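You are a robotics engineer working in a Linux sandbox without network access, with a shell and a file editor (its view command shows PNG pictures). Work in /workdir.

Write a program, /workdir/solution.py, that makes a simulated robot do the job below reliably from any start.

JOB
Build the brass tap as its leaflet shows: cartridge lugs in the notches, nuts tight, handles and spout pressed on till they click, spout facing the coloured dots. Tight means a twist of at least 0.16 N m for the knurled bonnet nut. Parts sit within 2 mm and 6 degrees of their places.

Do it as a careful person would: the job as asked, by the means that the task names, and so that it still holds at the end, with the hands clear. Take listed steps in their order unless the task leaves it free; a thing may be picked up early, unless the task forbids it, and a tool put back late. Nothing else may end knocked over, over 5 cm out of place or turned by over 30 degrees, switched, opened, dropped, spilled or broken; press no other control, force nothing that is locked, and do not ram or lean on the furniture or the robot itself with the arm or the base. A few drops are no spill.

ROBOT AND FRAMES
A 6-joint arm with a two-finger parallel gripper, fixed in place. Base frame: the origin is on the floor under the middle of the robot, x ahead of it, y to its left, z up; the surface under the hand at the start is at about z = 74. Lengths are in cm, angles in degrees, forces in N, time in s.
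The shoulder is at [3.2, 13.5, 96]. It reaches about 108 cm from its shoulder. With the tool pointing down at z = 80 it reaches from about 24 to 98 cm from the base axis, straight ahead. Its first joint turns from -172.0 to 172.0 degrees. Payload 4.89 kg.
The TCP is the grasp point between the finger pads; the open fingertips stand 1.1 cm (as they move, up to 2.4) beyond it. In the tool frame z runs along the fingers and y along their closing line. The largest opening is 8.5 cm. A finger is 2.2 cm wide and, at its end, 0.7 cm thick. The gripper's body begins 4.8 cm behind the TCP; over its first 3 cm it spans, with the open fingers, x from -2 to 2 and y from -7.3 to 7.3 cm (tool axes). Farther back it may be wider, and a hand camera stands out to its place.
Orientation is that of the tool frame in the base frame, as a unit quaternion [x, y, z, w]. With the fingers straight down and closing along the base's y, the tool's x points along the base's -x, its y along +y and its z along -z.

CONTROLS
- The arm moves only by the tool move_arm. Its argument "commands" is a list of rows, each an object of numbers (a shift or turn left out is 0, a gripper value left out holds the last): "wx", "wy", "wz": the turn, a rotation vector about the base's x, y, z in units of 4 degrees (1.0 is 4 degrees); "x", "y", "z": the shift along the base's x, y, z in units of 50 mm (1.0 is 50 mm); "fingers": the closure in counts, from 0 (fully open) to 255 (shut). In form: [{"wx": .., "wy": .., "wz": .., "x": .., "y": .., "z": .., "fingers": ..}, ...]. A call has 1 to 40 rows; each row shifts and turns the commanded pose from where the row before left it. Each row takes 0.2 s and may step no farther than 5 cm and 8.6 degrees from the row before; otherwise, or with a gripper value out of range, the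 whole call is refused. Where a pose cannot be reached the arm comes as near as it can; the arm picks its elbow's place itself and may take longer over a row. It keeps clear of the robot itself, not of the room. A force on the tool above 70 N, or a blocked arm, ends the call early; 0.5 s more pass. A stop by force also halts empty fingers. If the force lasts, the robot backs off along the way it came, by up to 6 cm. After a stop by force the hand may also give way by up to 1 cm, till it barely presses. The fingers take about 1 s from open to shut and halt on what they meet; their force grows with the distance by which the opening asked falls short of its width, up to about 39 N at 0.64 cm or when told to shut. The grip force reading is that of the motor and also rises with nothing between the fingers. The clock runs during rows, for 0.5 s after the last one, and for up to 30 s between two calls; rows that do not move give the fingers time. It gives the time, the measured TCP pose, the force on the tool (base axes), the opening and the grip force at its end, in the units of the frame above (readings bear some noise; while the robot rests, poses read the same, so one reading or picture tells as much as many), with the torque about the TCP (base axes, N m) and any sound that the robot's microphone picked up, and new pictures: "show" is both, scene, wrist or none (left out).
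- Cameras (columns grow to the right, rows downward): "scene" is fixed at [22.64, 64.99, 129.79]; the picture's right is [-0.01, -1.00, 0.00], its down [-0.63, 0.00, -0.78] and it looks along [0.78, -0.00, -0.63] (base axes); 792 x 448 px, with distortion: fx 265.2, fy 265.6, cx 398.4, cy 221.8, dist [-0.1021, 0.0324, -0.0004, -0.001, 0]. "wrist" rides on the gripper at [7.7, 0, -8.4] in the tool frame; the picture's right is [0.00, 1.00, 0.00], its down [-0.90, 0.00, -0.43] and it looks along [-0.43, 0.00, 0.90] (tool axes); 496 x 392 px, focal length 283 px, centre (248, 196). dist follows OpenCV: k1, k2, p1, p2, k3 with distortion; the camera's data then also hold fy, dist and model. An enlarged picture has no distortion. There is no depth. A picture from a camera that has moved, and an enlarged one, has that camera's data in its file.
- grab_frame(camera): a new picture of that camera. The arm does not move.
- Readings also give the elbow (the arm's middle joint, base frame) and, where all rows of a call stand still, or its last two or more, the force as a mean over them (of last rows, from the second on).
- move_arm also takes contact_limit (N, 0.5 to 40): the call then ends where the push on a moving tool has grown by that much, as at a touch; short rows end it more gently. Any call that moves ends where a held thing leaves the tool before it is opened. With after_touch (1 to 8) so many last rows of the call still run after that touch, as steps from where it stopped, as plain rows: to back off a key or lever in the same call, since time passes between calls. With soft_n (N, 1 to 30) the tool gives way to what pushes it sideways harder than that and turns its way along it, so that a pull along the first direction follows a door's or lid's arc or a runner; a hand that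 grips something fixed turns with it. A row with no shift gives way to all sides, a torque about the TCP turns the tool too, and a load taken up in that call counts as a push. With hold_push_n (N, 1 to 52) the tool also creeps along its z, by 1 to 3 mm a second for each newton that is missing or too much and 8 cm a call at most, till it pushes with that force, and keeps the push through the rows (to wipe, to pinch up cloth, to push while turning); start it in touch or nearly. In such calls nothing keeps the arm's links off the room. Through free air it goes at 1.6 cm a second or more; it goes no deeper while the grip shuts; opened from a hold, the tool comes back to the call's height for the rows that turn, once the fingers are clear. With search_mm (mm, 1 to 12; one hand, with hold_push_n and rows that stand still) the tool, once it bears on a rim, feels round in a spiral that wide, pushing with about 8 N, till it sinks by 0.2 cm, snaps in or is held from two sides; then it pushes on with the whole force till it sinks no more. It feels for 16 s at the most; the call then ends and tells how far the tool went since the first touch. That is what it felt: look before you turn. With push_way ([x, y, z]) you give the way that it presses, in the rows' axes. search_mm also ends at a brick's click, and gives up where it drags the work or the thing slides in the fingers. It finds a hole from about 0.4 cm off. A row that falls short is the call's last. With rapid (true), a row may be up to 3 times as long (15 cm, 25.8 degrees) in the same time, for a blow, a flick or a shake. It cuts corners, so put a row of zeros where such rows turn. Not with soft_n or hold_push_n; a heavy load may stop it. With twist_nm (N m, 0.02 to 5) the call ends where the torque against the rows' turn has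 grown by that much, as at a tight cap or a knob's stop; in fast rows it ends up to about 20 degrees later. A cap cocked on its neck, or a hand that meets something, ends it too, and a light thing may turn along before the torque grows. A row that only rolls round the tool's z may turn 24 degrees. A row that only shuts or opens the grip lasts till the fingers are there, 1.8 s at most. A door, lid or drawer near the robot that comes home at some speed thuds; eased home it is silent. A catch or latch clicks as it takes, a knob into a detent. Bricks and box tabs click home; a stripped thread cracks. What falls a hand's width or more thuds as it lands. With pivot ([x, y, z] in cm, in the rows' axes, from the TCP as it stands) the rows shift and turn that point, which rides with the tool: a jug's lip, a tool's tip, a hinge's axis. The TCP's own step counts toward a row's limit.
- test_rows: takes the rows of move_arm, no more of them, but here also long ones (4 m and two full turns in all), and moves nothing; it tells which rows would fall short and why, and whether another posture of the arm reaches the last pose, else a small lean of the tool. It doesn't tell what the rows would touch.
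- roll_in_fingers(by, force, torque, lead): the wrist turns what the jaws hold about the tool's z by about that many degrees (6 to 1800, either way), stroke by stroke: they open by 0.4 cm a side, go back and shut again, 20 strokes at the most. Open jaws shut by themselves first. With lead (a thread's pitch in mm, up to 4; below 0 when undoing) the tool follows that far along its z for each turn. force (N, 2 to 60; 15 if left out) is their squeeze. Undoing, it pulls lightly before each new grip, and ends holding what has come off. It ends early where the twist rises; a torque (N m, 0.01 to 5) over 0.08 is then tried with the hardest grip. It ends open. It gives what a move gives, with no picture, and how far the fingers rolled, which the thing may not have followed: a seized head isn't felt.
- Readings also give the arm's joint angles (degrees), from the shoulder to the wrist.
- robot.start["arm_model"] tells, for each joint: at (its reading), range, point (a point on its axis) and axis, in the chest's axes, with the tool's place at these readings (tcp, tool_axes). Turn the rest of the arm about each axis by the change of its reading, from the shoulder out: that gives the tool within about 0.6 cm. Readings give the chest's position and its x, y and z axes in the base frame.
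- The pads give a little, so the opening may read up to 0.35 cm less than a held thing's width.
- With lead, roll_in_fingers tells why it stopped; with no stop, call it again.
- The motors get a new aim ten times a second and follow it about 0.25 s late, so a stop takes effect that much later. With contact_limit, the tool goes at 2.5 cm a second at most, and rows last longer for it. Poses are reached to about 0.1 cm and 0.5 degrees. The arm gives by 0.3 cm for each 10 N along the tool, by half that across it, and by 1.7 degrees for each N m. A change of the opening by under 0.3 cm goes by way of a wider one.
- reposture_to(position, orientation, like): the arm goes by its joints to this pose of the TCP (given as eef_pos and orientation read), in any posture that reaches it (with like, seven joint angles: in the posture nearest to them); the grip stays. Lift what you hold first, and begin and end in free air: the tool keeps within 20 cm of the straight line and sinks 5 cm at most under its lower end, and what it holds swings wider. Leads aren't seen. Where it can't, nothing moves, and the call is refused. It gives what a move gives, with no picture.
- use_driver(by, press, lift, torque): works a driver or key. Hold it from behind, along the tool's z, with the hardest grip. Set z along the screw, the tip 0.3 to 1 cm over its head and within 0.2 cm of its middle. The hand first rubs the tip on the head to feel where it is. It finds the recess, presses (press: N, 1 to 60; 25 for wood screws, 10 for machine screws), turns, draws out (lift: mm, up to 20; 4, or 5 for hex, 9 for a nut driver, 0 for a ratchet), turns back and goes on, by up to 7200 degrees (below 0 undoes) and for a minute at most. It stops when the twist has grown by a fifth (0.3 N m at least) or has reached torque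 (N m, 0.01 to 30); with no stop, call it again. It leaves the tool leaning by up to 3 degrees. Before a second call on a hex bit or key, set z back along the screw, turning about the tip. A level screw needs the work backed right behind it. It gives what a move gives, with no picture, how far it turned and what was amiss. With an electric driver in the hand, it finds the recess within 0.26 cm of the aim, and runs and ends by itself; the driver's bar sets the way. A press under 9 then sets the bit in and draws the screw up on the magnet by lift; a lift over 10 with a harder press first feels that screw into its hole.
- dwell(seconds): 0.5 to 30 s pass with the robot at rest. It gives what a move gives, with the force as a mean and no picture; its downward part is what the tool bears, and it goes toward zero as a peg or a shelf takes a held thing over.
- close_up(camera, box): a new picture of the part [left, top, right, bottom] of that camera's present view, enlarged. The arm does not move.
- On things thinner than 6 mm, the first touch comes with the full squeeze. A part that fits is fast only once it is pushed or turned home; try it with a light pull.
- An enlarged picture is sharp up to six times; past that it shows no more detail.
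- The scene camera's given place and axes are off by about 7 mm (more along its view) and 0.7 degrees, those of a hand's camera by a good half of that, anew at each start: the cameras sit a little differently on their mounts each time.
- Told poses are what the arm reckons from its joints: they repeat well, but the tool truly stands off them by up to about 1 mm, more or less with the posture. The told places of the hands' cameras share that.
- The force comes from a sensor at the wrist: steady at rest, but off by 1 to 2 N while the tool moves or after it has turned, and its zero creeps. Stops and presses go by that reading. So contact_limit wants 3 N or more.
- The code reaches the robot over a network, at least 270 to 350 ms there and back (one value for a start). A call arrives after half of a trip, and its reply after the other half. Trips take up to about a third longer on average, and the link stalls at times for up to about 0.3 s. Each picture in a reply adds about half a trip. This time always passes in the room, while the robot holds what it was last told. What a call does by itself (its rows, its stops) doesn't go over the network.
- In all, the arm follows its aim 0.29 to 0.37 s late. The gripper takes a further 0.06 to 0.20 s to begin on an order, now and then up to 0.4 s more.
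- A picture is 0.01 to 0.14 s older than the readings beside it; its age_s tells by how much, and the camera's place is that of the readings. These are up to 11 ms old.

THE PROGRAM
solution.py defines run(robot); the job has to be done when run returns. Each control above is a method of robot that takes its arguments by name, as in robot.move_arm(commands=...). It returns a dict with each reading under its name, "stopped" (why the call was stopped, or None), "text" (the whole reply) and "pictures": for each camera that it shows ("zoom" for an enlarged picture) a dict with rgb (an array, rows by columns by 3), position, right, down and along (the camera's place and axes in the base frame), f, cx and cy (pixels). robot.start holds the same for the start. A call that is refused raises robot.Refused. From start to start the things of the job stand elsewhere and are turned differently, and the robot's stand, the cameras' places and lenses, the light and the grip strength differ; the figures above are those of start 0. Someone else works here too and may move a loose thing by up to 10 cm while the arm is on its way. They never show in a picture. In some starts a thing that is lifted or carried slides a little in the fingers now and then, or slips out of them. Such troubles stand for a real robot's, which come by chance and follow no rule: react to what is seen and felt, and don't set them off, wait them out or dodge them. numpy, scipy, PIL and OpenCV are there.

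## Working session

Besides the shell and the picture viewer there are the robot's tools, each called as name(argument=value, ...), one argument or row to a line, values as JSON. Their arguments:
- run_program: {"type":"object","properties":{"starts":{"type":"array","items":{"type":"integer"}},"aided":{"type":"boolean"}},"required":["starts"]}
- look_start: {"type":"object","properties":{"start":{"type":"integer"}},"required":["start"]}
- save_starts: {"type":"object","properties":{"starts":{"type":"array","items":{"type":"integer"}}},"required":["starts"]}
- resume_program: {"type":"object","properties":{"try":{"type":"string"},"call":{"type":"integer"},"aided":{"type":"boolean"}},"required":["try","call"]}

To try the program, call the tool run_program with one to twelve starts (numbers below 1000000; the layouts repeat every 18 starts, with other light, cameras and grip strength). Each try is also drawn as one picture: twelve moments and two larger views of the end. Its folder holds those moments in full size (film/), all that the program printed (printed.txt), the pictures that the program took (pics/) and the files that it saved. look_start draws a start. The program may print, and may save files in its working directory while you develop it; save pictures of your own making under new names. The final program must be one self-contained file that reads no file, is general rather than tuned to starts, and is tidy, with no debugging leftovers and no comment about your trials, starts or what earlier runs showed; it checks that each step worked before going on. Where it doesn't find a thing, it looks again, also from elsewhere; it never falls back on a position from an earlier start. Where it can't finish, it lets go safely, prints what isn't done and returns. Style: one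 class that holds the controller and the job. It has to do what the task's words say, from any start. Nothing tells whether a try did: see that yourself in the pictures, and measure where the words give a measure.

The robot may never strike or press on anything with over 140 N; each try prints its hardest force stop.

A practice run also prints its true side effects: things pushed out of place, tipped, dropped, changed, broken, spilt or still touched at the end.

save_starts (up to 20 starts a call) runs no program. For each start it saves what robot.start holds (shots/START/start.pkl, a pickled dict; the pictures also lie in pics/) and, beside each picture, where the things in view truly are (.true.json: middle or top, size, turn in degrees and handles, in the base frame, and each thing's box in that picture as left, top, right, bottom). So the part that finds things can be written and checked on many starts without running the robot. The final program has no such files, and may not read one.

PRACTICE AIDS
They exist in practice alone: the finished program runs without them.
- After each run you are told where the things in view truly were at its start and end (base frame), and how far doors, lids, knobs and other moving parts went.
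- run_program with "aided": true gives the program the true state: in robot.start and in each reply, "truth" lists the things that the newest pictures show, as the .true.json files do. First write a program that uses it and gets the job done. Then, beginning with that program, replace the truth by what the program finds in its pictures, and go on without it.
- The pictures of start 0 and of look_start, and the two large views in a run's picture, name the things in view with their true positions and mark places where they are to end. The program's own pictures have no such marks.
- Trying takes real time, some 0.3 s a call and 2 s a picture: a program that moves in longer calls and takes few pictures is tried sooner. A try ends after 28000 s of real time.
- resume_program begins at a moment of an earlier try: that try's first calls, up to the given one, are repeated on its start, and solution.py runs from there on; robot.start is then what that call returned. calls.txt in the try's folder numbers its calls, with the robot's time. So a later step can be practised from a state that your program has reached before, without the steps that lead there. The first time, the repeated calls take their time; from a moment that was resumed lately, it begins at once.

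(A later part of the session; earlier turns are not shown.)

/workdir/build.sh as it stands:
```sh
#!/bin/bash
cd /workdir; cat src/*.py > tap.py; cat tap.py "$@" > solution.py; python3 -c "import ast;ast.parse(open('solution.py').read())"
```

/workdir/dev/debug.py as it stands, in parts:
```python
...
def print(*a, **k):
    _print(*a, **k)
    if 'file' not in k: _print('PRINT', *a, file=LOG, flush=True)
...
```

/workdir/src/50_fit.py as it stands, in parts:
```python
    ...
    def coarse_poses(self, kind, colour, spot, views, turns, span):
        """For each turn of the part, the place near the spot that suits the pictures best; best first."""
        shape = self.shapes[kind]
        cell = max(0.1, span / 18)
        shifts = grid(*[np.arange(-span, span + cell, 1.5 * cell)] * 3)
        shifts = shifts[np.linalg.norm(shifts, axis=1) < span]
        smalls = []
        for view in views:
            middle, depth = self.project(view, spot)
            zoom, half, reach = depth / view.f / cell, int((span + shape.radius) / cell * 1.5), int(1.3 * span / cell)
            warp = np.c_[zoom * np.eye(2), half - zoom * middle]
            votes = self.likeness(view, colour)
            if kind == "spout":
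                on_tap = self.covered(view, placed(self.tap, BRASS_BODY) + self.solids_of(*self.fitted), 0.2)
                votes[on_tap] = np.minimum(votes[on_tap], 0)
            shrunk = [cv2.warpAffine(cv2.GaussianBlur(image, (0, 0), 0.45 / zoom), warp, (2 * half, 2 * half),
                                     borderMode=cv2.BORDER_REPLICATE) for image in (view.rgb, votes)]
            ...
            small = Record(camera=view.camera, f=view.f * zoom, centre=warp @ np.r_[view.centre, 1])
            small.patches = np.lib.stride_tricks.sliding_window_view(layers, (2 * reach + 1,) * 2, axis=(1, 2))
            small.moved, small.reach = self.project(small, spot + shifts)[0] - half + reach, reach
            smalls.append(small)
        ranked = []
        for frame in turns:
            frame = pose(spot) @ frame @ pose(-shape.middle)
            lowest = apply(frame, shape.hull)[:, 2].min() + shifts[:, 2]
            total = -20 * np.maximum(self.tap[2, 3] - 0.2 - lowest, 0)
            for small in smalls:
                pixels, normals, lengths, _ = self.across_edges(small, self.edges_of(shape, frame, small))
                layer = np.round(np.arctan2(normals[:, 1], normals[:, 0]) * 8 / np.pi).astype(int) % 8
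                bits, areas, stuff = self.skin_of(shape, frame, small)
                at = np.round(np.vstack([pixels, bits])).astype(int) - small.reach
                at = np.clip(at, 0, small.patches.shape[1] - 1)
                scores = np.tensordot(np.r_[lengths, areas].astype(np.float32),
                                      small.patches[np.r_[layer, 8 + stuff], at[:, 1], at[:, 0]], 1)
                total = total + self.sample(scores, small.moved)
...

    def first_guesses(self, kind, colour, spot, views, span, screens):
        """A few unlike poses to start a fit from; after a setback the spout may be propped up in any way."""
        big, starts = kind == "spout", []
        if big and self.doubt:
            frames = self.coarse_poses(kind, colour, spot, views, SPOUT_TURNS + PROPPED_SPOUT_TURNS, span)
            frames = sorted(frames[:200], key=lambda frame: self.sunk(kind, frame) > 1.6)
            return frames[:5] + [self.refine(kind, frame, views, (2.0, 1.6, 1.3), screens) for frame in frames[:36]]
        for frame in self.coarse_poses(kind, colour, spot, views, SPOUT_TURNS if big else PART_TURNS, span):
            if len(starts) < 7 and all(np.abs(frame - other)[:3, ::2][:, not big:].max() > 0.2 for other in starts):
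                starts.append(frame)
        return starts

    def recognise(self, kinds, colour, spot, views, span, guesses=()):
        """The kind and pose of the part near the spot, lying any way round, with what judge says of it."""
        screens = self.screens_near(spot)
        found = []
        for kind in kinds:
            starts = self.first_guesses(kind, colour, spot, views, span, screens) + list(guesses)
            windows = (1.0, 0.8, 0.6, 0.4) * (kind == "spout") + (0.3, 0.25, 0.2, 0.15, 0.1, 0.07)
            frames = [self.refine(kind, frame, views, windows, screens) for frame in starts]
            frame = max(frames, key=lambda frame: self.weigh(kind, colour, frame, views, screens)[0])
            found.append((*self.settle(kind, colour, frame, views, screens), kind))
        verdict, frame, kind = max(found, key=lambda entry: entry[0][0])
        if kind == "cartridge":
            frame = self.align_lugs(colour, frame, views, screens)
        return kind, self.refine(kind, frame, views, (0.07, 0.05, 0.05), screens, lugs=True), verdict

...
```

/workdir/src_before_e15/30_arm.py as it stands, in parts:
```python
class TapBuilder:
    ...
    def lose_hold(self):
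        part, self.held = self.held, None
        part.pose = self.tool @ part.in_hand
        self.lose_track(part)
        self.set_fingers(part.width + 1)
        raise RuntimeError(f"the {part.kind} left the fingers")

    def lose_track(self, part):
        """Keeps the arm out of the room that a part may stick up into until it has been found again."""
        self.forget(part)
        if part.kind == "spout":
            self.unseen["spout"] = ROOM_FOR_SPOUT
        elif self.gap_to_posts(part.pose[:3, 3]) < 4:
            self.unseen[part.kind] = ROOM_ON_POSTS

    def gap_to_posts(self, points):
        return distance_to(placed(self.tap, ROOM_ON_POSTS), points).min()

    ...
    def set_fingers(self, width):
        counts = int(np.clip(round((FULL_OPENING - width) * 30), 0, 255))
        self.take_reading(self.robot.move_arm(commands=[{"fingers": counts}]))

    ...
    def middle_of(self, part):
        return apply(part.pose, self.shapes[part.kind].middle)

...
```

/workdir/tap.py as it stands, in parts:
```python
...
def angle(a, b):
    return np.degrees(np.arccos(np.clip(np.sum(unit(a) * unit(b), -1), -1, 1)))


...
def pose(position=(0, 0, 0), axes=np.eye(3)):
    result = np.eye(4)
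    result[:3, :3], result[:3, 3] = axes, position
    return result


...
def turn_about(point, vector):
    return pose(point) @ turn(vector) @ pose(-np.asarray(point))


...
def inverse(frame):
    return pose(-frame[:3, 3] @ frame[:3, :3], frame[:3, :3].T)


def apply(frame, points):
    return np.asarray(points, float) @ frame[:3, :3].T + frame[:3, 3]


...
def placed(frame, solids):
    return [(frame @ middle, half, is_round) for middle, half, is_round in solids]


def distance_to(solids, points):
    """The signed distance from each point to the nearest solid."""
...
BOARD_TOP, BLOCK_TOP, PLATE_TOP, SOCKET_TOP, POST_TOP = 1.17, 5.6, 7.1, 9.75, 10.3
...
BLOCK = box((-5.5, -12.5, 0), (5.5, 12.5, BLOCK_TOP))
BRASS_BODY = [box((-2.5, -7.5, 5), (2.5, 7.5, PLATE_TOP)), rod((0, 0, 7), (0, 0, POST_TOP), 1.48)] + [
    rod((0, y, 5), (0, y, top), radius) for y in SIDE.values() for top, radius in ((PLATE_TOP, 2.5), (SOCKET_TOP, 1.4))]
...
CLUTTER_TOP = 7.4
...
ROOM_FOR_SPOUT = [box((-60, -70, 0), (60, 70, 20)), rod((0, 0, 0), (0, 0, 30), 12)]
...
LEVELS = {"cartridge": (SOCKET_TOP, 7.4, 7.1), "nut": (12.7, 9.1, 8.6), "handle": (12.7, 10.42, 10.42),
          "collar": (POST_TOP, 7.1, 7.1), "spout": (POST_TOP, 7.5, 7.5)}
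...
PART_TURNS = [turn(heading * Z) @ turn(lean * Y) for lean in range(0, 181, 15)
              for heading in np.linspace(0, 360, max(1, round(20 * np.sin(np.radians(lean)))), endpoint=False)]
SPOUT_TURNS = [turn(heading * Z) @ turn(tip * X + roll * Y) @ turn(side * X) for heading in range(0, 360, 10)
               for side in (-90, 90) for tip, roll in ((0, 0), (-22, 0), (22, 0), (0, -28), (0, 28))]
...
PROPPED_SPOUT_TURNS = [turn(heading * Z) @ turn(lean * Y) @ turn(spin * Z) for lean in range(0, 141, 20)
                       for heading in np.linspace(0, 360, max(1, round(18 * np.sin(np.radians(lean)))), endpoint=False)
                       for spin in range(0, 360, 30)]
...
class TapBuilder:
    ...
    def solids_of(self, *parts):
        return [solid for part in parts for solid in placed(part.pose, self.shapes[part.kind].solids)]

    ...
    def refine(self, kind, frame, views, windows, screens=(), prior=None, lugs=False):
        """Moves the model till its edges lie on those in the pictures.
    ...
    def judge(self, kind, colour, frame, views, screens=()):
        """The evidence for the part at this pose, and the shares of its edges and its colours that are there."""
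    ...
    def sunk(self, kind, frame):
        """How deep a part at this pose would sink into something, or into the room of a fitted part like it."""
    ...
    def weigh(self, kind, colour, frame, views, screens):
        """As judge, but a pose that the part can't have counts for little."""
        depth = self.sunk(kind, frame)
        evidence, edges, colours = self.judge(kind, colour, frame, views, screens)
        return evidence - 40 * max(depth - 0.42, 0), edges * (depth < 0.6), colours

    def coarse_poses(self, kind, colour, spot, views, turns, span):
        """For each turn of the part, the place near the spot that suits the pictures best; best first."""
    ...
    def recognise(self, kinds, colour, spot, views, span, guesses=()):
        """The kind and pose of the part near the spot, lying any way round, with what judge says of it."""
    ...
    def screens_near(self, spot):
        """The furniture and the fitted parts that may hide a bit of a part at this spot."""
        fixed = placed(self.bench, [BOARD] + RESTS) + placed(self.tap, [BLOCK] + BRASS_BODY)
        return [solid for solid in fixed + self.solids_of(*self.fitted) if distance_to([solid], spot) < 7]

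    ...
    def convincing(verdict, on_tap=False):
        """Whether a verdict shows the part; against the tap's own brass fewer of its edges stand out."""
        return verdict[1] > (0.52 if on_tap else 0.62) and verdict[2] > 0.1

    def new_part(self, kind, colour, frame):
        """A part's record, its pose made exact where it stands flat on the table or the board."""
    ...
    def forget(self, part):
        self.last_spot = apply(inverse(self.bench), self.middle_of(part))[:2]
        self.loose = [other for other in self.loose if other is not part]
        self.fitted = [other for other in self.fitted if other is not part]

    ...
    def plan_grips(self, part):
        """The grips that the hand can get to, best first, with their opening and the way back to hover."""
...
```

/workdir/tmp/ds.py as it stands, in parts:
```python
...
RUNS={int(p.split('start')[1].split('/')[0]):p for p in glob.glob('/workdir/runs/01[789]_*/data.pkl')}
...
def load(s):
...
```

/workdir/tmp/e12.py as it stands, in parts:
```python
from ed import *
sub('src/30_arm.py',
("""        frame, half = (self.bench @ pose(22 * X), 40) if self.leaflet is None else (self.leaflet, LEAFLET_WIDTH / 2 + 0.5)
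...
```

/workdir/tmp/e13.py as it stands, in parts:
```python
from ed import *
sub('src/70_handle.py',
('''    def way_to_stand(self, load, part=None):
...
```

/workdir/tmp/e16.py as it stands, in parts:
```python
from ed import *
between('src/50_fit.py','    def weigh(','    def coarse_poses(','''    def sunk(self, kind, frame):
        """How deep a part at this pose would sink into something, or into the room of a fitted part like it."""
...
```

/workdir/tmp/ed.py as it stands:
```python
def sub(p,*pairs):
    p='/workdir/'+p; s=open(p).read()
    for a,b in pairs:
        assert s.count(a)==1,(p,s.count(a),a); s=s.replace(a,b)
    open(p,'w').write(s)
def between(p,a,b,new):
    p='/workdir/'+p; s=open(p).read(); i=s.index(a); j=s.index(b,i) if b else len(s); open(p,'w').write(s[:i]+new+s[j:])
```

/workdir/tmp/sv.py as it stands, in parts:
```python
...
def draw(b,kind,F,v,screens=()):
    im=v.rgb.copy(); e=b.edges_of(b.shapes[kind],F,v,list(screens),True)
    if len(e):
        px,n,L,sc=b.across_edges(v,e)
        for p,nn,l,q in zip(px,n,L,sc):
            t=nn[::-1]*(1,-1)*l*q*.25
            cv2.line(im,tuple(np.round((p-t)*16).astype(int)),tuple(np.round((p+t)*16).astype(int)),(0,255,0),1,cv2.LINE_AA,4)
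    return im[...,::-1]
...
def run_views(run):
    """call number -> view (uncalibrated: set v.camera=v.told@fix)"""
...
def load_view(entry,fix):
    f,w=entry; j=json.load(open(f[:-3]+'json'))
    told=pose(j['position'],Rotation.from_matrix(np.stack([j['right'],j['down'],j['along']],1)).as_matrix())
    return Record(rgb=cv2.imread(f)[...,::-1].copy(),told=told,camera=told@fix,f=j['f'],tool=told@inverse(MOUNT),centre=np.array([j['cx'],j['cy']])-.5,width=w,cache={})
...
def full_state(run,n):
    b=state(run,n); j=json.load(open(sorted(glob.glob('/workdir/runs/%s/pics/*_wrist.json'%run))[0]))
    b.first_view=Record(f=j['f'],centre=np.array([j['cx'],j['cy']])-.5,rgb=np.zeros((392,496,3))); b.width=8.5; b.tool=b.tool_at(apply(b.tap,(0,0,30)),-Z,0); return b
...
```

```bash
cd /workdir && cat > tmp/e17.py <<'E'
from ed import *
sub('src/30_arm.py',('''        if part.kind == "spout":
            self.unseen["spout"] = ROOM_FOR_SPOUT
''','''        if part.kind == "spout" and self.middle_of(part)[2] > self.tap[2, 3] + CLUTTER_TOP:
            self.unseen["spout"] = ROOM_FOR_SPOUT
'''),('''        elif self.gap_to_posts(part.pose[:3, 3]) < 4:
''','''        elif part.kind != "spout" and self.gap_to_posts(part.pose[:3, 3]) < 4:
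'''))
sub('src/70_handle.py',
('''            self.forget(part)
            raise RuntimeError(f"there is no clear way to the {part.kind}")''','''            self.lose_track(part)
            raise RuntimeError(f"there is no clear way to the {part.kind}")'''),
('''            self.forget(part)
            raise RuntimeError(f"the {part.kind} is no longer''','''            self.lose_track(part)
            raise RuntimeError(f"the {part.kind} is no longer'''),
('''            self.forget(part)
            raise RuntimeError(f"the fingers met''','''            self.lose_track(part)
            raise RuntimeError(f"the fingers met'''),
('''            self.forget(part)
            self.set_fingers(opening)
''','''            self.lose_track(part)
            self.set_fingers(opening)
'''))
E
cd tmp && python3 e17.py && cd .. && ./build.sh && cat dev/drops.py dev/debug.py && ls dev
```

```text
LIMIT = 1700
class Test(Dev):
    """Practice only: opens the hand once per step, somewhere on the carry, to exercise the search for a fallen part."""
    once = set()
    def fit_part(s, *step): s.step = step; super().fit_part(*step)
    def lower_onto_tap(s, part, side):
        if s.step not in s.once and s.step[1] != "red":
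            s.once.add(s.step)
            rng = np.random.default_rng(int(s.first_view.rgb.sum()) + len(s.once))
            share = rng.choice([0, 0.3, 0.6, 0.85, 1.0])
            seat = s.ways_to_seat(part, side)[0]; meets, _, home = LEVELS[part.kind]
            way = s.route(pose((meets + 2.5 - home) * Z) @ seat @ inverse(part.in_hand))
            poses = sum([s.line(a, b, 2.0) for a, b in zip([s.tool] + way, way)], [])
            n = int(round(share * len(poses)))
            if n: s.follow(poses[:n])
            log('PRINT drop', share, r2(apply(inverse(s.tap), (s.tool @ part.in_hand)[:3, 3]), 0))
            s.lose_hold()
        super().lower_onto_tap(part, side)


import pickle, time, traceback
LOG = open('log.txt', 'w')
def log(*a): print(*a, file=LOG, flush=True)
def r2(a, n=2): return np.round(np.asarray(a, float), n).tolist()
_print = print
def print(*a, **k):
    _print(*a, **k)
    if 'file' not in k: _print('PRINT', *a, file=LOG, flush=True)
LIMIT = 800
class Spy:
    def __init__(s, robot): s.r = robot; s.start = robot.start; s.Refused = robot.Refused; s.truth = robot.start.get('truth'); s.n = 0; s.keys = set(robot.start)
    def __getattr__(s, n):
        def f(**k):
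            assert s.n < LIMIT, 'too many calls'
            r = getattr(s.r, n)(**k); s.n += 1
            if r.get('truth') and r['pictures']: s.truth = r['truth']
            if 'time_s' not in r: log('  %d %s' % (s.n, n), k.get('box', '')); return r
            extra = [l[:70] for l in r['text'].splitlines() if l.startswith(('heard', 'stopped', 'the tool went', 'fingers rolled', 'note', 'row'))]
            log('  %d %s t%.0f' % (s.n, n, r['time_s']), {a: b for a, b in k.items() if a != 'commands'}, len(k.get('commands', [])), r2(r['eef_pos']), 'F', r2(r['ft_force'], 1), 'T', r2(r['torque']), 'w', r['width'], extra or '')
            return r
        return f
class Dev(TapBuilder):
    saved = []
    def draw(s, name, kind, F, views, screens=()):
        ims = []
        for v in views:
            im = v.rgb.copy(); e = s.edges_of(s.shapes[kind], F, v, list(screens), True)
            if len(e):
                px, n, L, sc = s.across_edges(v, e)
                for p, nn, l, q in zip(px, n, L, sc):
                    t = nn[::-1] * (1, -1) * l * q * .25
                    cv2.line(im, tuple(np.round((p - t) * 16).astype(int)), tuple(np.round((p + t) * 16).astype(int)), (0, 255, 0), 1, cv2.LINE_AA, 4)
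            ims.append(im)
        if ims: cv2.imwrite('v%03d_%s_%s.jpg' % (s.robot.n, name, kind), np.hstack(ims)[..., ::-1])
    def strip(s, v): return dict(jpg=cv2.imencode('.png', v.rgb)[1], told=v.told, camera=v.camera, f=v.f, centre=v.centre, tool=v.tool, width=v.width)
    def zoom(s, *a): s.last = super().zoom(*a); return s.last
    def snap(s): s.full = super().snap(); return s.full
    def true_of(s, kind, F):
        c = apply(F, s.shapes[kind].middle); ts = [t for t in s.robot.truth or [] if kind in t['name'] and (kind != 'spout' or 'collar' not in t['name'])]
        return min(ts, key=lambda t: np.linalg.norm(c - t['centre'])) if ts else None
    def look_in_hand(s, part):
        before = part.in_hand.copy(); ok = super().look_in_hand(part); v = s.last; F = v.tool @ part.in_hand; t = s.true_of(part.kind, F)
        s.saved.append(dict(what='hand', kind=part.kind, colour=part.colour, before=before, after=part.in_hand.copy(), view=s.strip(v), truth=t, tap=s.tap, n=s.robot.n))
        s.draw('hand', part.kind, F, [v] + [s.full] * (part.kind == 'spout'))
        if part.kind == 'spout': s.saved[-1]['full'] = s.strip(s.full)
        log('HAND', part.kind, ok, r2(s.judge(part.kind, part.colour, F, [v])), 'shift', r2((part.in_hand - before)[:3, 3]), 'turn', r2(turn_of(part.in_hand @ inverse(before)), 1), 'vs truth', t and (r2(apply(F, s.shapes[part.kind].middle) - t['centre']), t['tilt'], t['yaw'], r2(np.degrees(np.arctan2(F[1, 0], F[0, 0])), 1)))
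        return ok
    def two_views(s, *a): s.views = super().two_views(*a); return s.views
    def check_seat(s, part):
        log('CHECK_SEAT', part.kind); before = part.pose.copy()
        try: super().check_seat(part)
        finally:
            keep = s.fitted; s.fitted = [p for p in keep if p is not part]; seat = s.seat_of(part.kind, part.side); screens = s.screens_near(seat[:3, 3]); s.fitted = keep
            views = s.views; error = inverse(seat) @ part.pose; t = s.true_of(part.kind, part.pose)
            s.draw('seat', part.kind, part.pose, views, screens)
            s.saved.append(dict(what='seat', kind=part.kind, colour=part.colour, side=part.side, before=before, pose=part.pose.copy(), views=[s.strip(v) for v in views], screens=screens, truth=t, tap=s.tap, n=s.robot.n))
            log('SEAT', part.kind, r2(error[:3, 3]), 'tilt', r2(angle(error[:3, 2], Z), 1), 'yaw', r2(np.degrees(np.arctan2(error[1, 0], error[0, 0])), 1), len(views), r2(s.judge(part.kind, part.colour, part.pose, views, screens)), t and (t['yaw'], t['tilt'], t['foot_top_z'][0]))
    def add_loose(s, p): log('ADD', p.kind, p.colour, r2(apply(inverse(s.tap), p.pose[:3, 3]), 1), r2(angle(p.pose[:3, 2], Z), 0)); super().add_loose(p)
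    states = {}
    def take_part(s, kind, side):
        s.states[s.robot.n] = pickle.dumps({k: getattr(s, k) for k in 'reading_bias camera_fix tap bench leaflet loose fitted unseen'.split()}); log('STATE', s.robot.n)
        return super().take_part(kind, side)
    def identify(s, spot, views, big):
        p = super().identify(spot, views, big)
        log('IDENT', r2(apply(inverse(s.tap), spot), 1), len(views), p and (p.kind, p.colour, r2(angle(p.pose[:3, 2], Z), 1)))
        if p is None: s.saved.append(dict(what='unknown', spot=spot, views=[s.strip(v) for v in views], tap=s.tap, n=s.robot.n))
        return p
def traced(name):
    inner = getattr(Dev, name)
    def f(s, *a, **k):
        log(name.upper(), *[getattr(x, 'kind', x) if not isinstance(x, np.ndarray) else r2(x, 1) for x in a])
        r = inner(s, *a, **k)
        if name in ('lower_onto_tap', 'drop_lugs'): log('LEVEL', r2(s.foot_level(a[0])), 'off', r2(apply(inverse(s.tap), (s.tool @ a[0].in_hand)[:3, 3])[:2]))
        return r
    setattr(Dev, name, f)
for name in 'survey inspect pick_up put_down lower_onto_tap drop_lugs screw_down let_go fit_part recover look_on_tap calibrate leave'.split(): traced(name)
def run(robot):
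    b = globals().get("Test", Dev)(Spy(robot)); t0 = time.process_time()
    try: b.build()
    except Exception: traceback.print_exc(limit=-3)
    pickle.dump(b.saved, open('saved.pkl', 'wb')); pickle.dump(b.states, open('states.pkl', 'wb')); log('cpu', time.process_time() - t0)
collect.py
debug.py
drops.py
paths.py
```

```bash
cd /workdir && ./build.sh dev/debug.py dev/drops.py
```

```text
(no output)
```

run_program(
  starts=[4,5,8,11],
)

```text
start 4: the program ran to its end; ended at 965 s after 439 calls; force stops 0; side effects: none; picture: runs/033_start4/film.png
truly, at the start (base frame, cm): red valve cartridge middle [79.7, 18.7, 78.0], turned 145.0 degrees; blue valve cartridge middle [81.9, 58.2, 75.0], turned -177.0 degrees; spout collar middle [80.2, 6.8, 76.2], turned 137.0 degrees; knurled bonnet nut middle [51.1, 23.4, 75.4], turned -110.0 degrees; red tap handle middle [73.4, 15.0, 76.7], turned 31.0 degrees; knurled bonnet nut middle [71.6, 33.2, 76.0], turned -120.0 degrees; blue tap handle middle [49.6, 37.3, 75.8], turned -101.0 degrees; brass spout middle [63.7, -10.5, 77.3], turned 100.0 degrees
truly, at the end (base frame, cm): red valve cartridge middle [61.9, 24.0, 83.9], turned -90.0 degrees; blue valve cartridge middle [61.9, 9.0, 83.9], turned -89.0 degrees; spout collar middle [80.2, 6.8, 76.2], turned 137.0 degrees; knurled bonnet nut middle [60.1, 12.4, 81.9], turned -129.0 degrees; red tap handle middle [73.4, 15.0, 76.7], turned 31.0 degrees; knurled bonnet nut middle [61.9, 24.0, 83.4], turned -74.0 degrees; blue tap handle middle [49.6, 37.3, 75.8], turned -101.0 degrees; brass spout middle [63.7, -10.5, 77.3], turned 98.0 degrees; tap body middle [61.9, 16.5, 79.7], turned -90.0 degrees
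Setback: the cartridge left the fingers.
Setback: the nut left the fingers.
Stopped: the nut is nowhere to be seen.
Not done: blue nut, red handle, blue handle, middle collar, middle spout

start 5: the program ran to its end; ended at 1365 s after 583 calls; force stops 0; side effects: tap nut0 was dropped, not set down; tap spout was dropped, not set down; tap cold handle was dropped, not set down; picture: runs/033_start5/film.png
truly, at the start (base frame, cm): red valve cartridge middle [86.1, 38.8, 76.8], turned -97.0 degrees; blue valve cartridge middle [81.7, 13.4, 78.0], turned -143.0 degrees; spout collar middle [77.7, -6.4, 76.2], turned -69.0 degrees; knurled bonnet nut middle [57.0, 34.9, 76.0], turned 100.0 degrees; red tap handle middle [63.3, 33.9, 76.7], turned -27.0 degrees; knurled bonnet nut middle [76.3, 19.3, 76.0], turned -112.0 degrees; blue tap handle middle [79.6, 42.4, 76.7], turned 33.0 degrees; brass spout middle [63.7, -15.4, 77.3], turned 100.0 degrees
truly, at the end (base frame, cm): spout collar middle [61.9, 11.5, 82.1], turned -98.0 degrees; knurled bonnet nut middle [61.9, 4.0, 83.4], turned 154.0 degrees; red tap handle middle [61.9, 19.1, 86.0], turned -39.0 degrees; knurled bonnet nut middle [61.9, 19.0, 83.4], turned -98.0 degrees; blue tap handle middle [61.9, 4.0, 86.0], turned -56.0 degrees; brass spout middle [57.2, 11.5, 92.3], turned -89.0 degrees; tap body middle [61.9, 11.5, 79.7], turned -90.0 degrees
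Setback: the cartridge left the fingers.
Setback: the nut left the fingers.
Setback: the handle left the fingers.
Setback: the collar left the fingers.
Setback: the spout left the fingers.
The tap is built.

start 8: the program ran to its end; ended at 1154 s after 476 calls; force stops 0; side effects: none; picture: runs/033_start8/film.png
truly, at the start (base frame, cm): red valve cartridge middle [76.2, 19.8, 78.0], turned -138.0 degrees; blue valve cartridge middle [73.2, 38.6, 78.0], turned 155.0 degrees; spout collar middle [74.9, 8.8, 76.2], turned -112.0 degrees; knurled bonnet nut middle [76.9, 32.5, 76.0], turned -84.0 degrees; red tap handle middle [81.2, 62.2, 75.8], turned 10.0 degrees; knurled bonnet nut middle [63.9, 56.1, 76.0], turned -58.0 degrees; blue tap handle middle [53.8, 53.0, 76.7], turned 20.0 degrees; brass spout middle [63.7, -5.4, 77.3], turned 99.0 degrees
truly, at the end (base frame, cm): spout collar middle [61.9, 21.6, 82.1], turned -37.0 degrees; knurled bonnet nut middle [61.9, 29.1, 83.4], turned -78.0 degrees; red tap handle middle [61.9, 29.1, 86.0], turned -17.0 degrees; knurled bonnet nut middle [61.9, 14.1, 83.4], turned -86.0 degrees; blue tap handle middle [61.9, 14.1, 86.0], turned -6.0 degrees; brass spout middle [57.2, 21.5, 92.3], turned -89.0 degrees; tap body middle [61.9, 21.6, 79.7], turned -90.0 degrees
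Setback: the cartridge left the fingers.
Setback: the nut left the fingers.
Setback: the handle left the fingers.
Setback: the collar left the fingers.
Setback: the spout left the fingers.
The tap is built.

start 11: the program ran to its end; ended at 1403 s after 598 calls; force stops 0; side effects: none; picture: runs/033_start11/film.png
truly, at the start (base frame, cm): red valve cartridge middle [85.8, 25.6, 78.0], turned -163.0 degrees; blue valve cartridge middle [86.6, 31.1, 78.0], turned -142.0 degrees; spout collar middle [88.1, 5.6, 76.2], turned -158.0 degrees; knurled bonnet nut middle [75.2, 41.6, 76.0], turned -39.0 degrees; red tap handle middle [90.9, 56.9, 76.7], turned 27.0 degrees; knurled bonnet nut middle [84.0, 43.8, 76.0], turned 50.0 degrees; blue tap handle middle [63.1, 51.8, 76.7], turned 29.0 degrees; brass spout middle [73.7, -5.4, 77.3], turned 100.0 degrees; tap body middle [71.9, 21.5, 79.7], turned -90.0 degrees; grey parts board middle [77.9, 21.5, 75.2], turned -90.0 degrees
truly, at the end (base frame, cm): spout collar middle [72.0, 21.6, 82.1], turned 28.0 degrees; knurled bonnet nut middle [71.9, 14.0, 83.4], turned -74.0 degrees; red tap handle middle [71.9, 29.1, 86.0], turned 11.0 degrees; knurled bonnet nut middle [71.9, 29.0, 83.4], turned 80.0 degrees; blue tap handle middle [71.9, 14.1, 86.0], turned -24.0 degrees; brass spout middle [67.2, 21.5, 92.3], turned -90.0 degrees; tap body middle [71.9, 21.5, 79.7], turned -90.0 degrees
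Setback: the cartridge left the fingers.
Setback: the nut left the fingers.
Setback: the handle left the fingers.
Setback: the collar left the fingers.
Setback: the spout left the fingers.
Setback: the spout is no longer where it was seen.
The tap is built.
```

```bash
cd /workdir && export OMP_NUM_THREADS=1 OPENBLAS_NUM_THREADS=1 && ./build.sh; grep -n "INSPECT\|IDENT\|LOOK_ON\|Setback\|SURVEY\|drop" runs/033_start4/log.txt | sed -n '/nut left/,$p' | cut -c1-120 | head -60; cat > tmp/c21.py <<'E'
import sys,time; sys.path.insert(0,'/workdir/tmp')
from sv import *
run='033_start4'; V=run_views(run)
L=open('/workdir/runs/%s/log.txt'%run).read().split('LOOK_ON_TAP nut')
c=[int(x) for x in re.findall(r'  (\d+) close_up',L[1])[:10]]; print(c)
b=full_state(run,c[0]); b.doubt=1; ims=[]
for y,cc in zip((-7.5,0,7.5,-3.75,3.75),zip(c[::2],c[1::2])):
    vs=[load_view(V[n],b.camera_fix) for n in cc]; post=abs(y)!=3.75
    spot=apply(b.tap,(0,y,POST_TOP+.5 if post else PLATE_TOP+1.5))
    ways_up=[np.eye(4),turn_about(b.shapes['nut'].middle,180*X)]
    guesses=[b.tap@pose((0,y,l))@w for l in (LEVELS['nut'][:2] if post else (PLATE_TOP,)) for w in ways_up]
    k,F,v=b.recognise(['nut'],None,spot,vs,3.5,guesses)
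    print(y,np.round(v,2),apply(inverse(b.tap)@F,b.shapes['nut'].middle).round(1),angle(F[:3,2],Z).round(),round(b.sunk('nut',F),2),np.round(b.judge('nut',None,F,vs,b.screens_near(spot)),2))
    ims+=[draw(b,'nut',F,v) for v in vs]
ims=[cv2.resize(np.ascontiguousarray(i),None,fx=.6,fy=.6,interpolation=cv2.INTER_AREA) for i in ims]
cv2.imwrite('/workdir/tmp/m.jpg',np.vstack([np.hstack(ims[i:i+5]) for i in range(0,len(ims),5)]))
E
python3 tmp/c21.py
```

```text
438:PRINT Setback: the nut left the fingers.
449:LOOK_ON_TAP nut blue
475:SURVEY [array([-2.06484789, -4.67543246])]
478:SURVEY [(2, -26), (2, 0), (2, 28), (15, 30), (15, 3), (15, -24)]
491:INSPECT [58.3, 12.8, 81.2] 1.2
496:INSPECT [56.3, 13.4, 76.4] 1.2
499:SURVEY [(-14, -24), (-14, 0), (-14, 24), (-6, 47), (16, 47), (28, 34), (28, -34), (6, -46)]
516:SURVEY [(2, -26), (2, 0), (2, 28), (15, 30), (15, 3), (15, -24)]
529:INSPECT [57.9, 12.8, 81.2] 1.2
534:INSPECT [54.3, 13.0, 76.4] 1.2
537:INSPECT [56.3, 14.6, 76.4] 1.2
540:INSPECT [56.3, 11.4, 76.4] 1.2
543:LOOK_ON_TAP nut blue
[329, 331, 334, 336, 339, 341, 344, 346, 349, 351]
-7.5 [13.4   0.51  0.6 ] [-1.1 -7.3  9.2] 122.0 0.51 [17.86  0.51  0.59]
0 [11.43  0.4   0.56] [-0.2  0.1 10.2] 9.0 0.37 [10.3   0.39  0.56]
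7.5 [-9.85  0.    0.97] [-0.4  8.   7.5] 22.0 1.1 [17.21  0.58  0.97]
-3.75 [1.29 0.17 0.82] [ 0.3 -4.2  7.8] 175.0 0.24 [1.17 0.17 0.82]
3.75 [-2.02  0.11  0.8 ] [0.5 3.2 7.9] 12.0 0.28 [-2.69  0.11  0.8 ]
```

View /workdir/tmp/m.jpg

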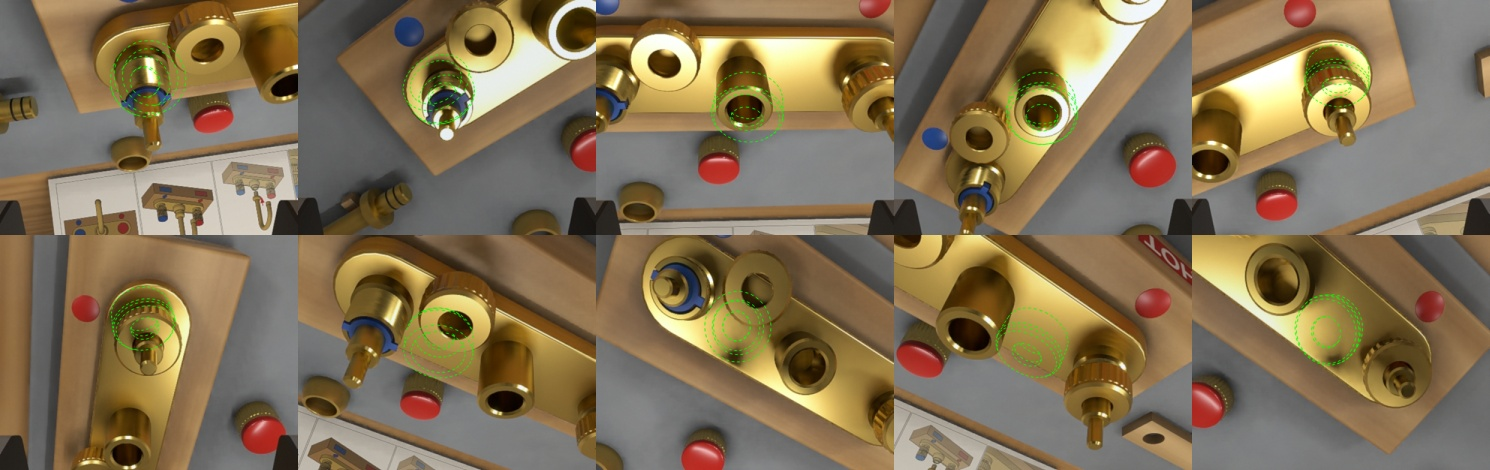

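```bash
cd /workdir && export OMP_NUM_THREADS=1 OPENBLAS_NUM_THREADS=1 && cat > tmp/c22.py <<'E'
import sys,time; sys.path.insert(0,'/workdir/tmp')
from sv import *
run='033_start4'; V=run_views(run)
L=open('/workdir/runs/%s/log.txt'%run).read().split('LOOK_ON_TAP nut')
for part in L[1:]:
    c=[int(x) for x in re.findall(r'  (\d+) close_up',part)[:10]]
    b=full_state(run,c[0]); b.doubt=1; sh=b.shapes['nut']
    for cc in (c[0:2],c[2:4],c[6:8]):
        vs=[load_view(V[n],b.camera_fix) for n in cc]
        spot=apply(b.tap,(0,-3.75,PLATE_TOP+1.5)); sc=b.screens_near(spot)
        T=b.refine('nut',b.tap@pose((-1.8,-4.1,7.1)),vs,(.3,.25,.2,.15,.1,.07),sc)
        print(cc,'true',apply(inverse(b.tap)@T,sh.middle).round(2),np.round(b.weigh('nut',None,T,vs,sc),2))
        R=b.coarse_poses('nut',None,spot,vs,PART_TURNS,3.5)
        print('   ',[(apply(inverse(b.tap)@F,sh.middle).round(1).tolist(),int(angle(F[:3,2],Z)),round(float(b.sunk('nut',F)),1)) for F in R[:6]])
        print('   upright',[(i,apply(inverse(b.tap)@F,sh.middle).round(1).tolist()) for i,F in enumerate(R) if angle(F[:3,2],Z)<1])
E
python3 tmp/c22.py
```

```text
[329, 331] true [-1.94 -4.13  7.88] [51.44  0.82  0.86]
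    [([-1.8, -4.0, 7.4], 0, 0.4), ([-1.7, -3.5, 7.7], 30, 0.7), ([-1.8, -4.0, 7.1], 179, 0.8), ([-2.0, -4.0, 8.6], 119, 0.2), ([-1.8, -4.0, 8.3], 30, 0.1), ([-1.7, -3.7, 7.4], 15, 0.8)]
   upright [(0, [-1.8, -4.0, 7.4])]
[334, 336] true [-1.91 -4.16  7.82] [58.52  0.87  0.86]
    [([-1.8, -4.3, 7.4], 0, 0.4), ([-1.8, -4.3, 7.4], 15, 0.5), ([-1.8, -4.0, 7.4], 15, 0.7), ([-1.8, -4.6, 7.4], 30, 1.0), ([-1.8, -4.6, 7.1], 15, 1.0), ([-0.9, -0.8, 7.1], 134, 1.3)]
   upright [(0, [-1.8, -4.3, 7.4])]
[344, 346] true [-1.87 -4.15  7.8 ] [55.42  0.82  0.93]
    [([-0.9, -0.5, 8.0], 30, 1.1), ([-0.6, -0.5, 8.3], 149, 1.0), ([-0.9, -0.5, 7.7], 149, 1.1), ([-0.6, -0.5, 7.4], 149, 1.2), ([-0.6, -0.8, 7.7], 134, 1.2), ([-0.9, -1.1, 7.7], 134, 1.2)]
   upright [(44, [-2.0, -4.3, 7.7])]
[413, 415] true [-1.89 -4.13  7.85] [49.7   0.82  0.77]
    [([-1.5, -1.1, 8.0], 119, 1.1), ([-1.5, -1.1, 8.0], 134, 1.1), ([-1.2, -0.8, 7.4], 149, 1.4), ([-1.5, -1.4, 8.9], 134, 0.9), ([-1.7, -1.7, 9.2], 134, 0.4), ([-2.0, -1.7, 9.2], 134, 0.6)]
   upright [(58, [-1.7, -3.7, 7.4])]
[418, 420] true [-1.9  -4.13  7.9 ] [48.33  0.94  0.8 ]
    [([-1.2, -0.5, 8.0], 149, 1.4), ([-0.9, -0.5, 8.0], 179, 1.0), ([-2.6, -2.9, 10.6], 0, -0.7), ([-1.2, -0.5, 8.0], 15, 1.2), ([-0.9, -0.5, 7.7], 164, 1.0), ([-1.2, -0.5, 8.0], 134, 1.3)]
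   upright [(2, [-2.6, -2.9, 10.6])]
[428, 430] true [-1.88 -4.12  7.78] [55.7   0.86  0.81]
    [([-0.3, -0.5, 8.9], 149, 1.1), ([0.0, -0.3, 8.6], 134, 0.8), ([0.0, -0.3, 8.6], 119, 0.8), ([0.0, -0.3, 8.6], 149, 0.9), ([0.0, -0.3, 8.6], 149, 0.9), ([-0.6, -0.5, 8.9], 164, 1.4)]
   upright [(45, [-0.6, -0.8, 8.6])]
```

```bash
cd /workdir && export OMP_NUM_THREADS=1 OPENBLAS_NUM_THREADS=1 && cat > tmp/e18.py <<'E'
from ed import *
between('src/50_fit.py','    def first_guesses(','    def recognise(','''    def first_guesses(self, kind, colour, spot, views, span, screens):
        """A few unlike poses to start a fit from; after a setback the part may be propped up against the tap."""
        big, starts = kind == "spout", []
        turns = SPOUT_TURNS + PROPPED_SPOUT_TURNS * (self.doubt > 0) if big else PART_TURNS
        frames = self.coarse_poses(kind, colour, spot, views, turns, span)
        if self.doubt:
            frames = sorted(frames[:200], key=lambda frame: self.sunk(kind, frame) > (1.6 if big else 0.85))
        if self.doubt and big:
            return frames[:5] + [self.refine(kind, frame, views, (2.0, 1.6, 1.3), screens) for frame in frames[:36]]
        for frame in frames:
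            if len(starts) < 7 and all(np.abs(frame - other)[:3, ::2][:, not big:].max() > 0.2 for other in starts):
                starts.append(frame)
        return starts

''')
sub('src/50_fit.py',('''        shifts = shifts[np.linalg.norm(shifts, axis=1) < span]
''','''        shifts = shifts[np.linalg.norm(shifts, axis=1) < span]
        body = placed(self.tap, [BLOCK] + BRASS_BODY) + self.solids_of(*self.fitted)
        crowding = np.maximum(0.8 - distance_to(body, spot + shifts), 0) * (self.gap_to_posts(spot) > 0)
'''),('''            total = -20 * np.maximum(self.tap[2, 3] - 0.2 - lowest, 0)
''','''            total = -20 * (np.maximum(self.tap[2, 3] - 0.2 - lowest, 0) + crowding)
'''))
E
cd tmp && python3 e18.py && cd .. && ./build.sh && awk 'length>120' src/*.py; cat > tmp/c23.py <<'E'
import sys,time; sys.path.insert(0,'/workdir/tmp')
from sv import *
run='033_start4'; V=run_views(run)
L=open('/workdir/runs/%s/log.txt'%run).read().split('LOOK_ON_TAP nut')
for part in L[1:]:
    c=[int(x) for x in re.findall(r'  (\d+) close_up',part)[:10]]
    b=full_state(run,c[0]); b.doubt=1; sh=b.shapes['nut']
    for cc in (c[0:2],c[2:4],c[6:8]):
        vs=[load_view(V[n],b.camera_fix) for n in cc]
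        spot=apply(b.tap,(0,-3.75,PLATE_TOP+1.5))
        k,F,v=b.recognise(['nut'],None,spot,vs,3.5)
        p=b.new_part(k,None,F); b.loose=[p]; g=next(b.plan_grips(p),None); b.loose=[]
        print(cc,apply(inverse(b.tap)@F,sh.middle).round(2),angle(F[:3,2],Z).round(),np.round(v,2),g and (angle(g[0].in_hand[:3,2],-Z).round(),g[1]))
E
python3 tmp/c23.py; cat tmp/t2.py
```

```text
[329, 331] [-1.94 -4.13  7.87] 1.0 [51.47  0.82  0.86] (np.float64(0.0), 5.66)
[334, 336] [-1.9  -4.17  7.82] 1.0 [58.96  0.87  0.88] (np.float64(0.0), 5.66)
[344, 346] [-1.88 -4.15  7.8 ] 1.0 [56.65  0.83  0.94] (np.float64(0.0), 5.66)
[413, 415] [-1.65 -1.64  9.32] 118.0 [14.1   0.32  0.84] (np.float64(90.0), 5.66)
[418, 420] [-2.25 -2.98 10.47] 28.0 [16.77  0.4   0.79] (np.float64(0.0), 5.66)
[428, 430] [-1.88 -4.11  7.78] 1.0 [56.87  0.87  0.81] (np.float64(0.0), 5.66)
from ds import *
import time
def draw(b,kind,F,v):
    im=v.rgb.copy(); e=b.edges_of(b.shapes[kind],F,v,b.screens_near(F[:3,3]),True); px,n,L,sc=b.across_edges(v,e)
    for p,nn,l,s in zip(px,n,L,sc):
        t=nn[::-1]*(1,-1)*l*s*.3; cv2.line(im,tuple(np.round((p-t)*16).astype(int)),tuple(np.round((p+t)*16).astype(int)),(0,255,0),1,cv2.LINE_AA,4)
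    return im
if __name__=='__main__':
  ims=[]; out={}
  for s in map(int,sys.argv[1:]):
    b,D=load(s)
    for i,p in enumerate(D['parts']):
        t=time.time(); kinds=['spout'] if p['kind']=='spout' else ['cartridge','handle'] if p['colour'] else ['nut','collar']
        k,F,v=b.recognise(kinds,p['colour'],p['guess'],p['views'][:2],5 if p['kind']=='spout' else 2)
        c=apply(F,b.shapes[k].middle); tr=p['truth']; out[s,i]=(k,F,v)
        print(s,i,k,'OK' if k==p['kind'] else 'WRONG',(c-tr['centre']).round(2),'tilt %.1f/%s'%(angle(F[:3,2],Z),tr['tilt']),'yaw %.1f'%((np.degrees(np.arctan2(F[1,0],F[0,0]))-tr['yaw']+90)%180-90) if k=='cartridge' else '',np.round(v,2),'%.1fs'%(time.time()-t))
        ims+=[draw(b,k,F,w) for w in p['views']]
  mont(ims[:24],6,scale=.65); pickle.dump(out,open('fits_%s.pkl'%sys.argv[1],'wb'))
```

```bash
cd /workdir/tmp && export OMP_NUM_THREADS=1 OPENBLAS_NUM_THREADS=1 && cat > c24.py <<'E'
from ds import *
import time
doubt=int(sys.argv[1]); n=bad=0; worst=0
for s in sorted(RUNS):
    b,D=load(s); b.doubt=doubt
    for i,p in enumerate(D['parts']):
        if p['kind']=='spout': continue
        kinds=['cartridge','handle'] if p['colour'] else ['nut','collar']
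        k,F,v=b.recognise(kinds,p['colour'],p['guess'],p['views'][:2],2.2)
        e=np.linalg.norm(apply(F,b.shapes[k].middle)-p['truth']['centre']); dt=abs(angle(F[:3,2],Z)-p['truth']['tilt']); n+=1
        if k!=p['kind'] or e>.3 or dt>6 or not b.convincing(v): bad+=1; print(s,i,p['kind'],k,e.round(2),round(dt),np.round(v,2))
print('doubt',doubt,n,'bad',bad)
E
(python3 c24.py 0 > o0.txt 2>&1 & python3 c24.py 1 > o1.txt 2>&1; wait); cat o0.txt o1.txt
```

```text
20 3 handle cartridge 1.7 166 [-9.1   0.27 -0.14]
28 0 collar nut 1.84 46 [-17.42   0.34  -0.4 ]
doubt 0 126 bad 2
20 3 handle cartridge 1.7 166 [-9.1   0.27 -0.14]
28 0 collar nut 1.84 46 [-17.42   0.34  -0.4 ]
doubt 1 126 bad 2
```

```bash
cd /workdir && ./build.sh && cmp tap.py solution.py && cp solution.py solution_e18.py && python3 -m pyflakes solution.py 2>&1 | head; grep -n "^class\|truth\|open(\|pickle\|debug" solution.py
```

```text
python3.13: No module named pyflakes
255:class TapBuilder:
```

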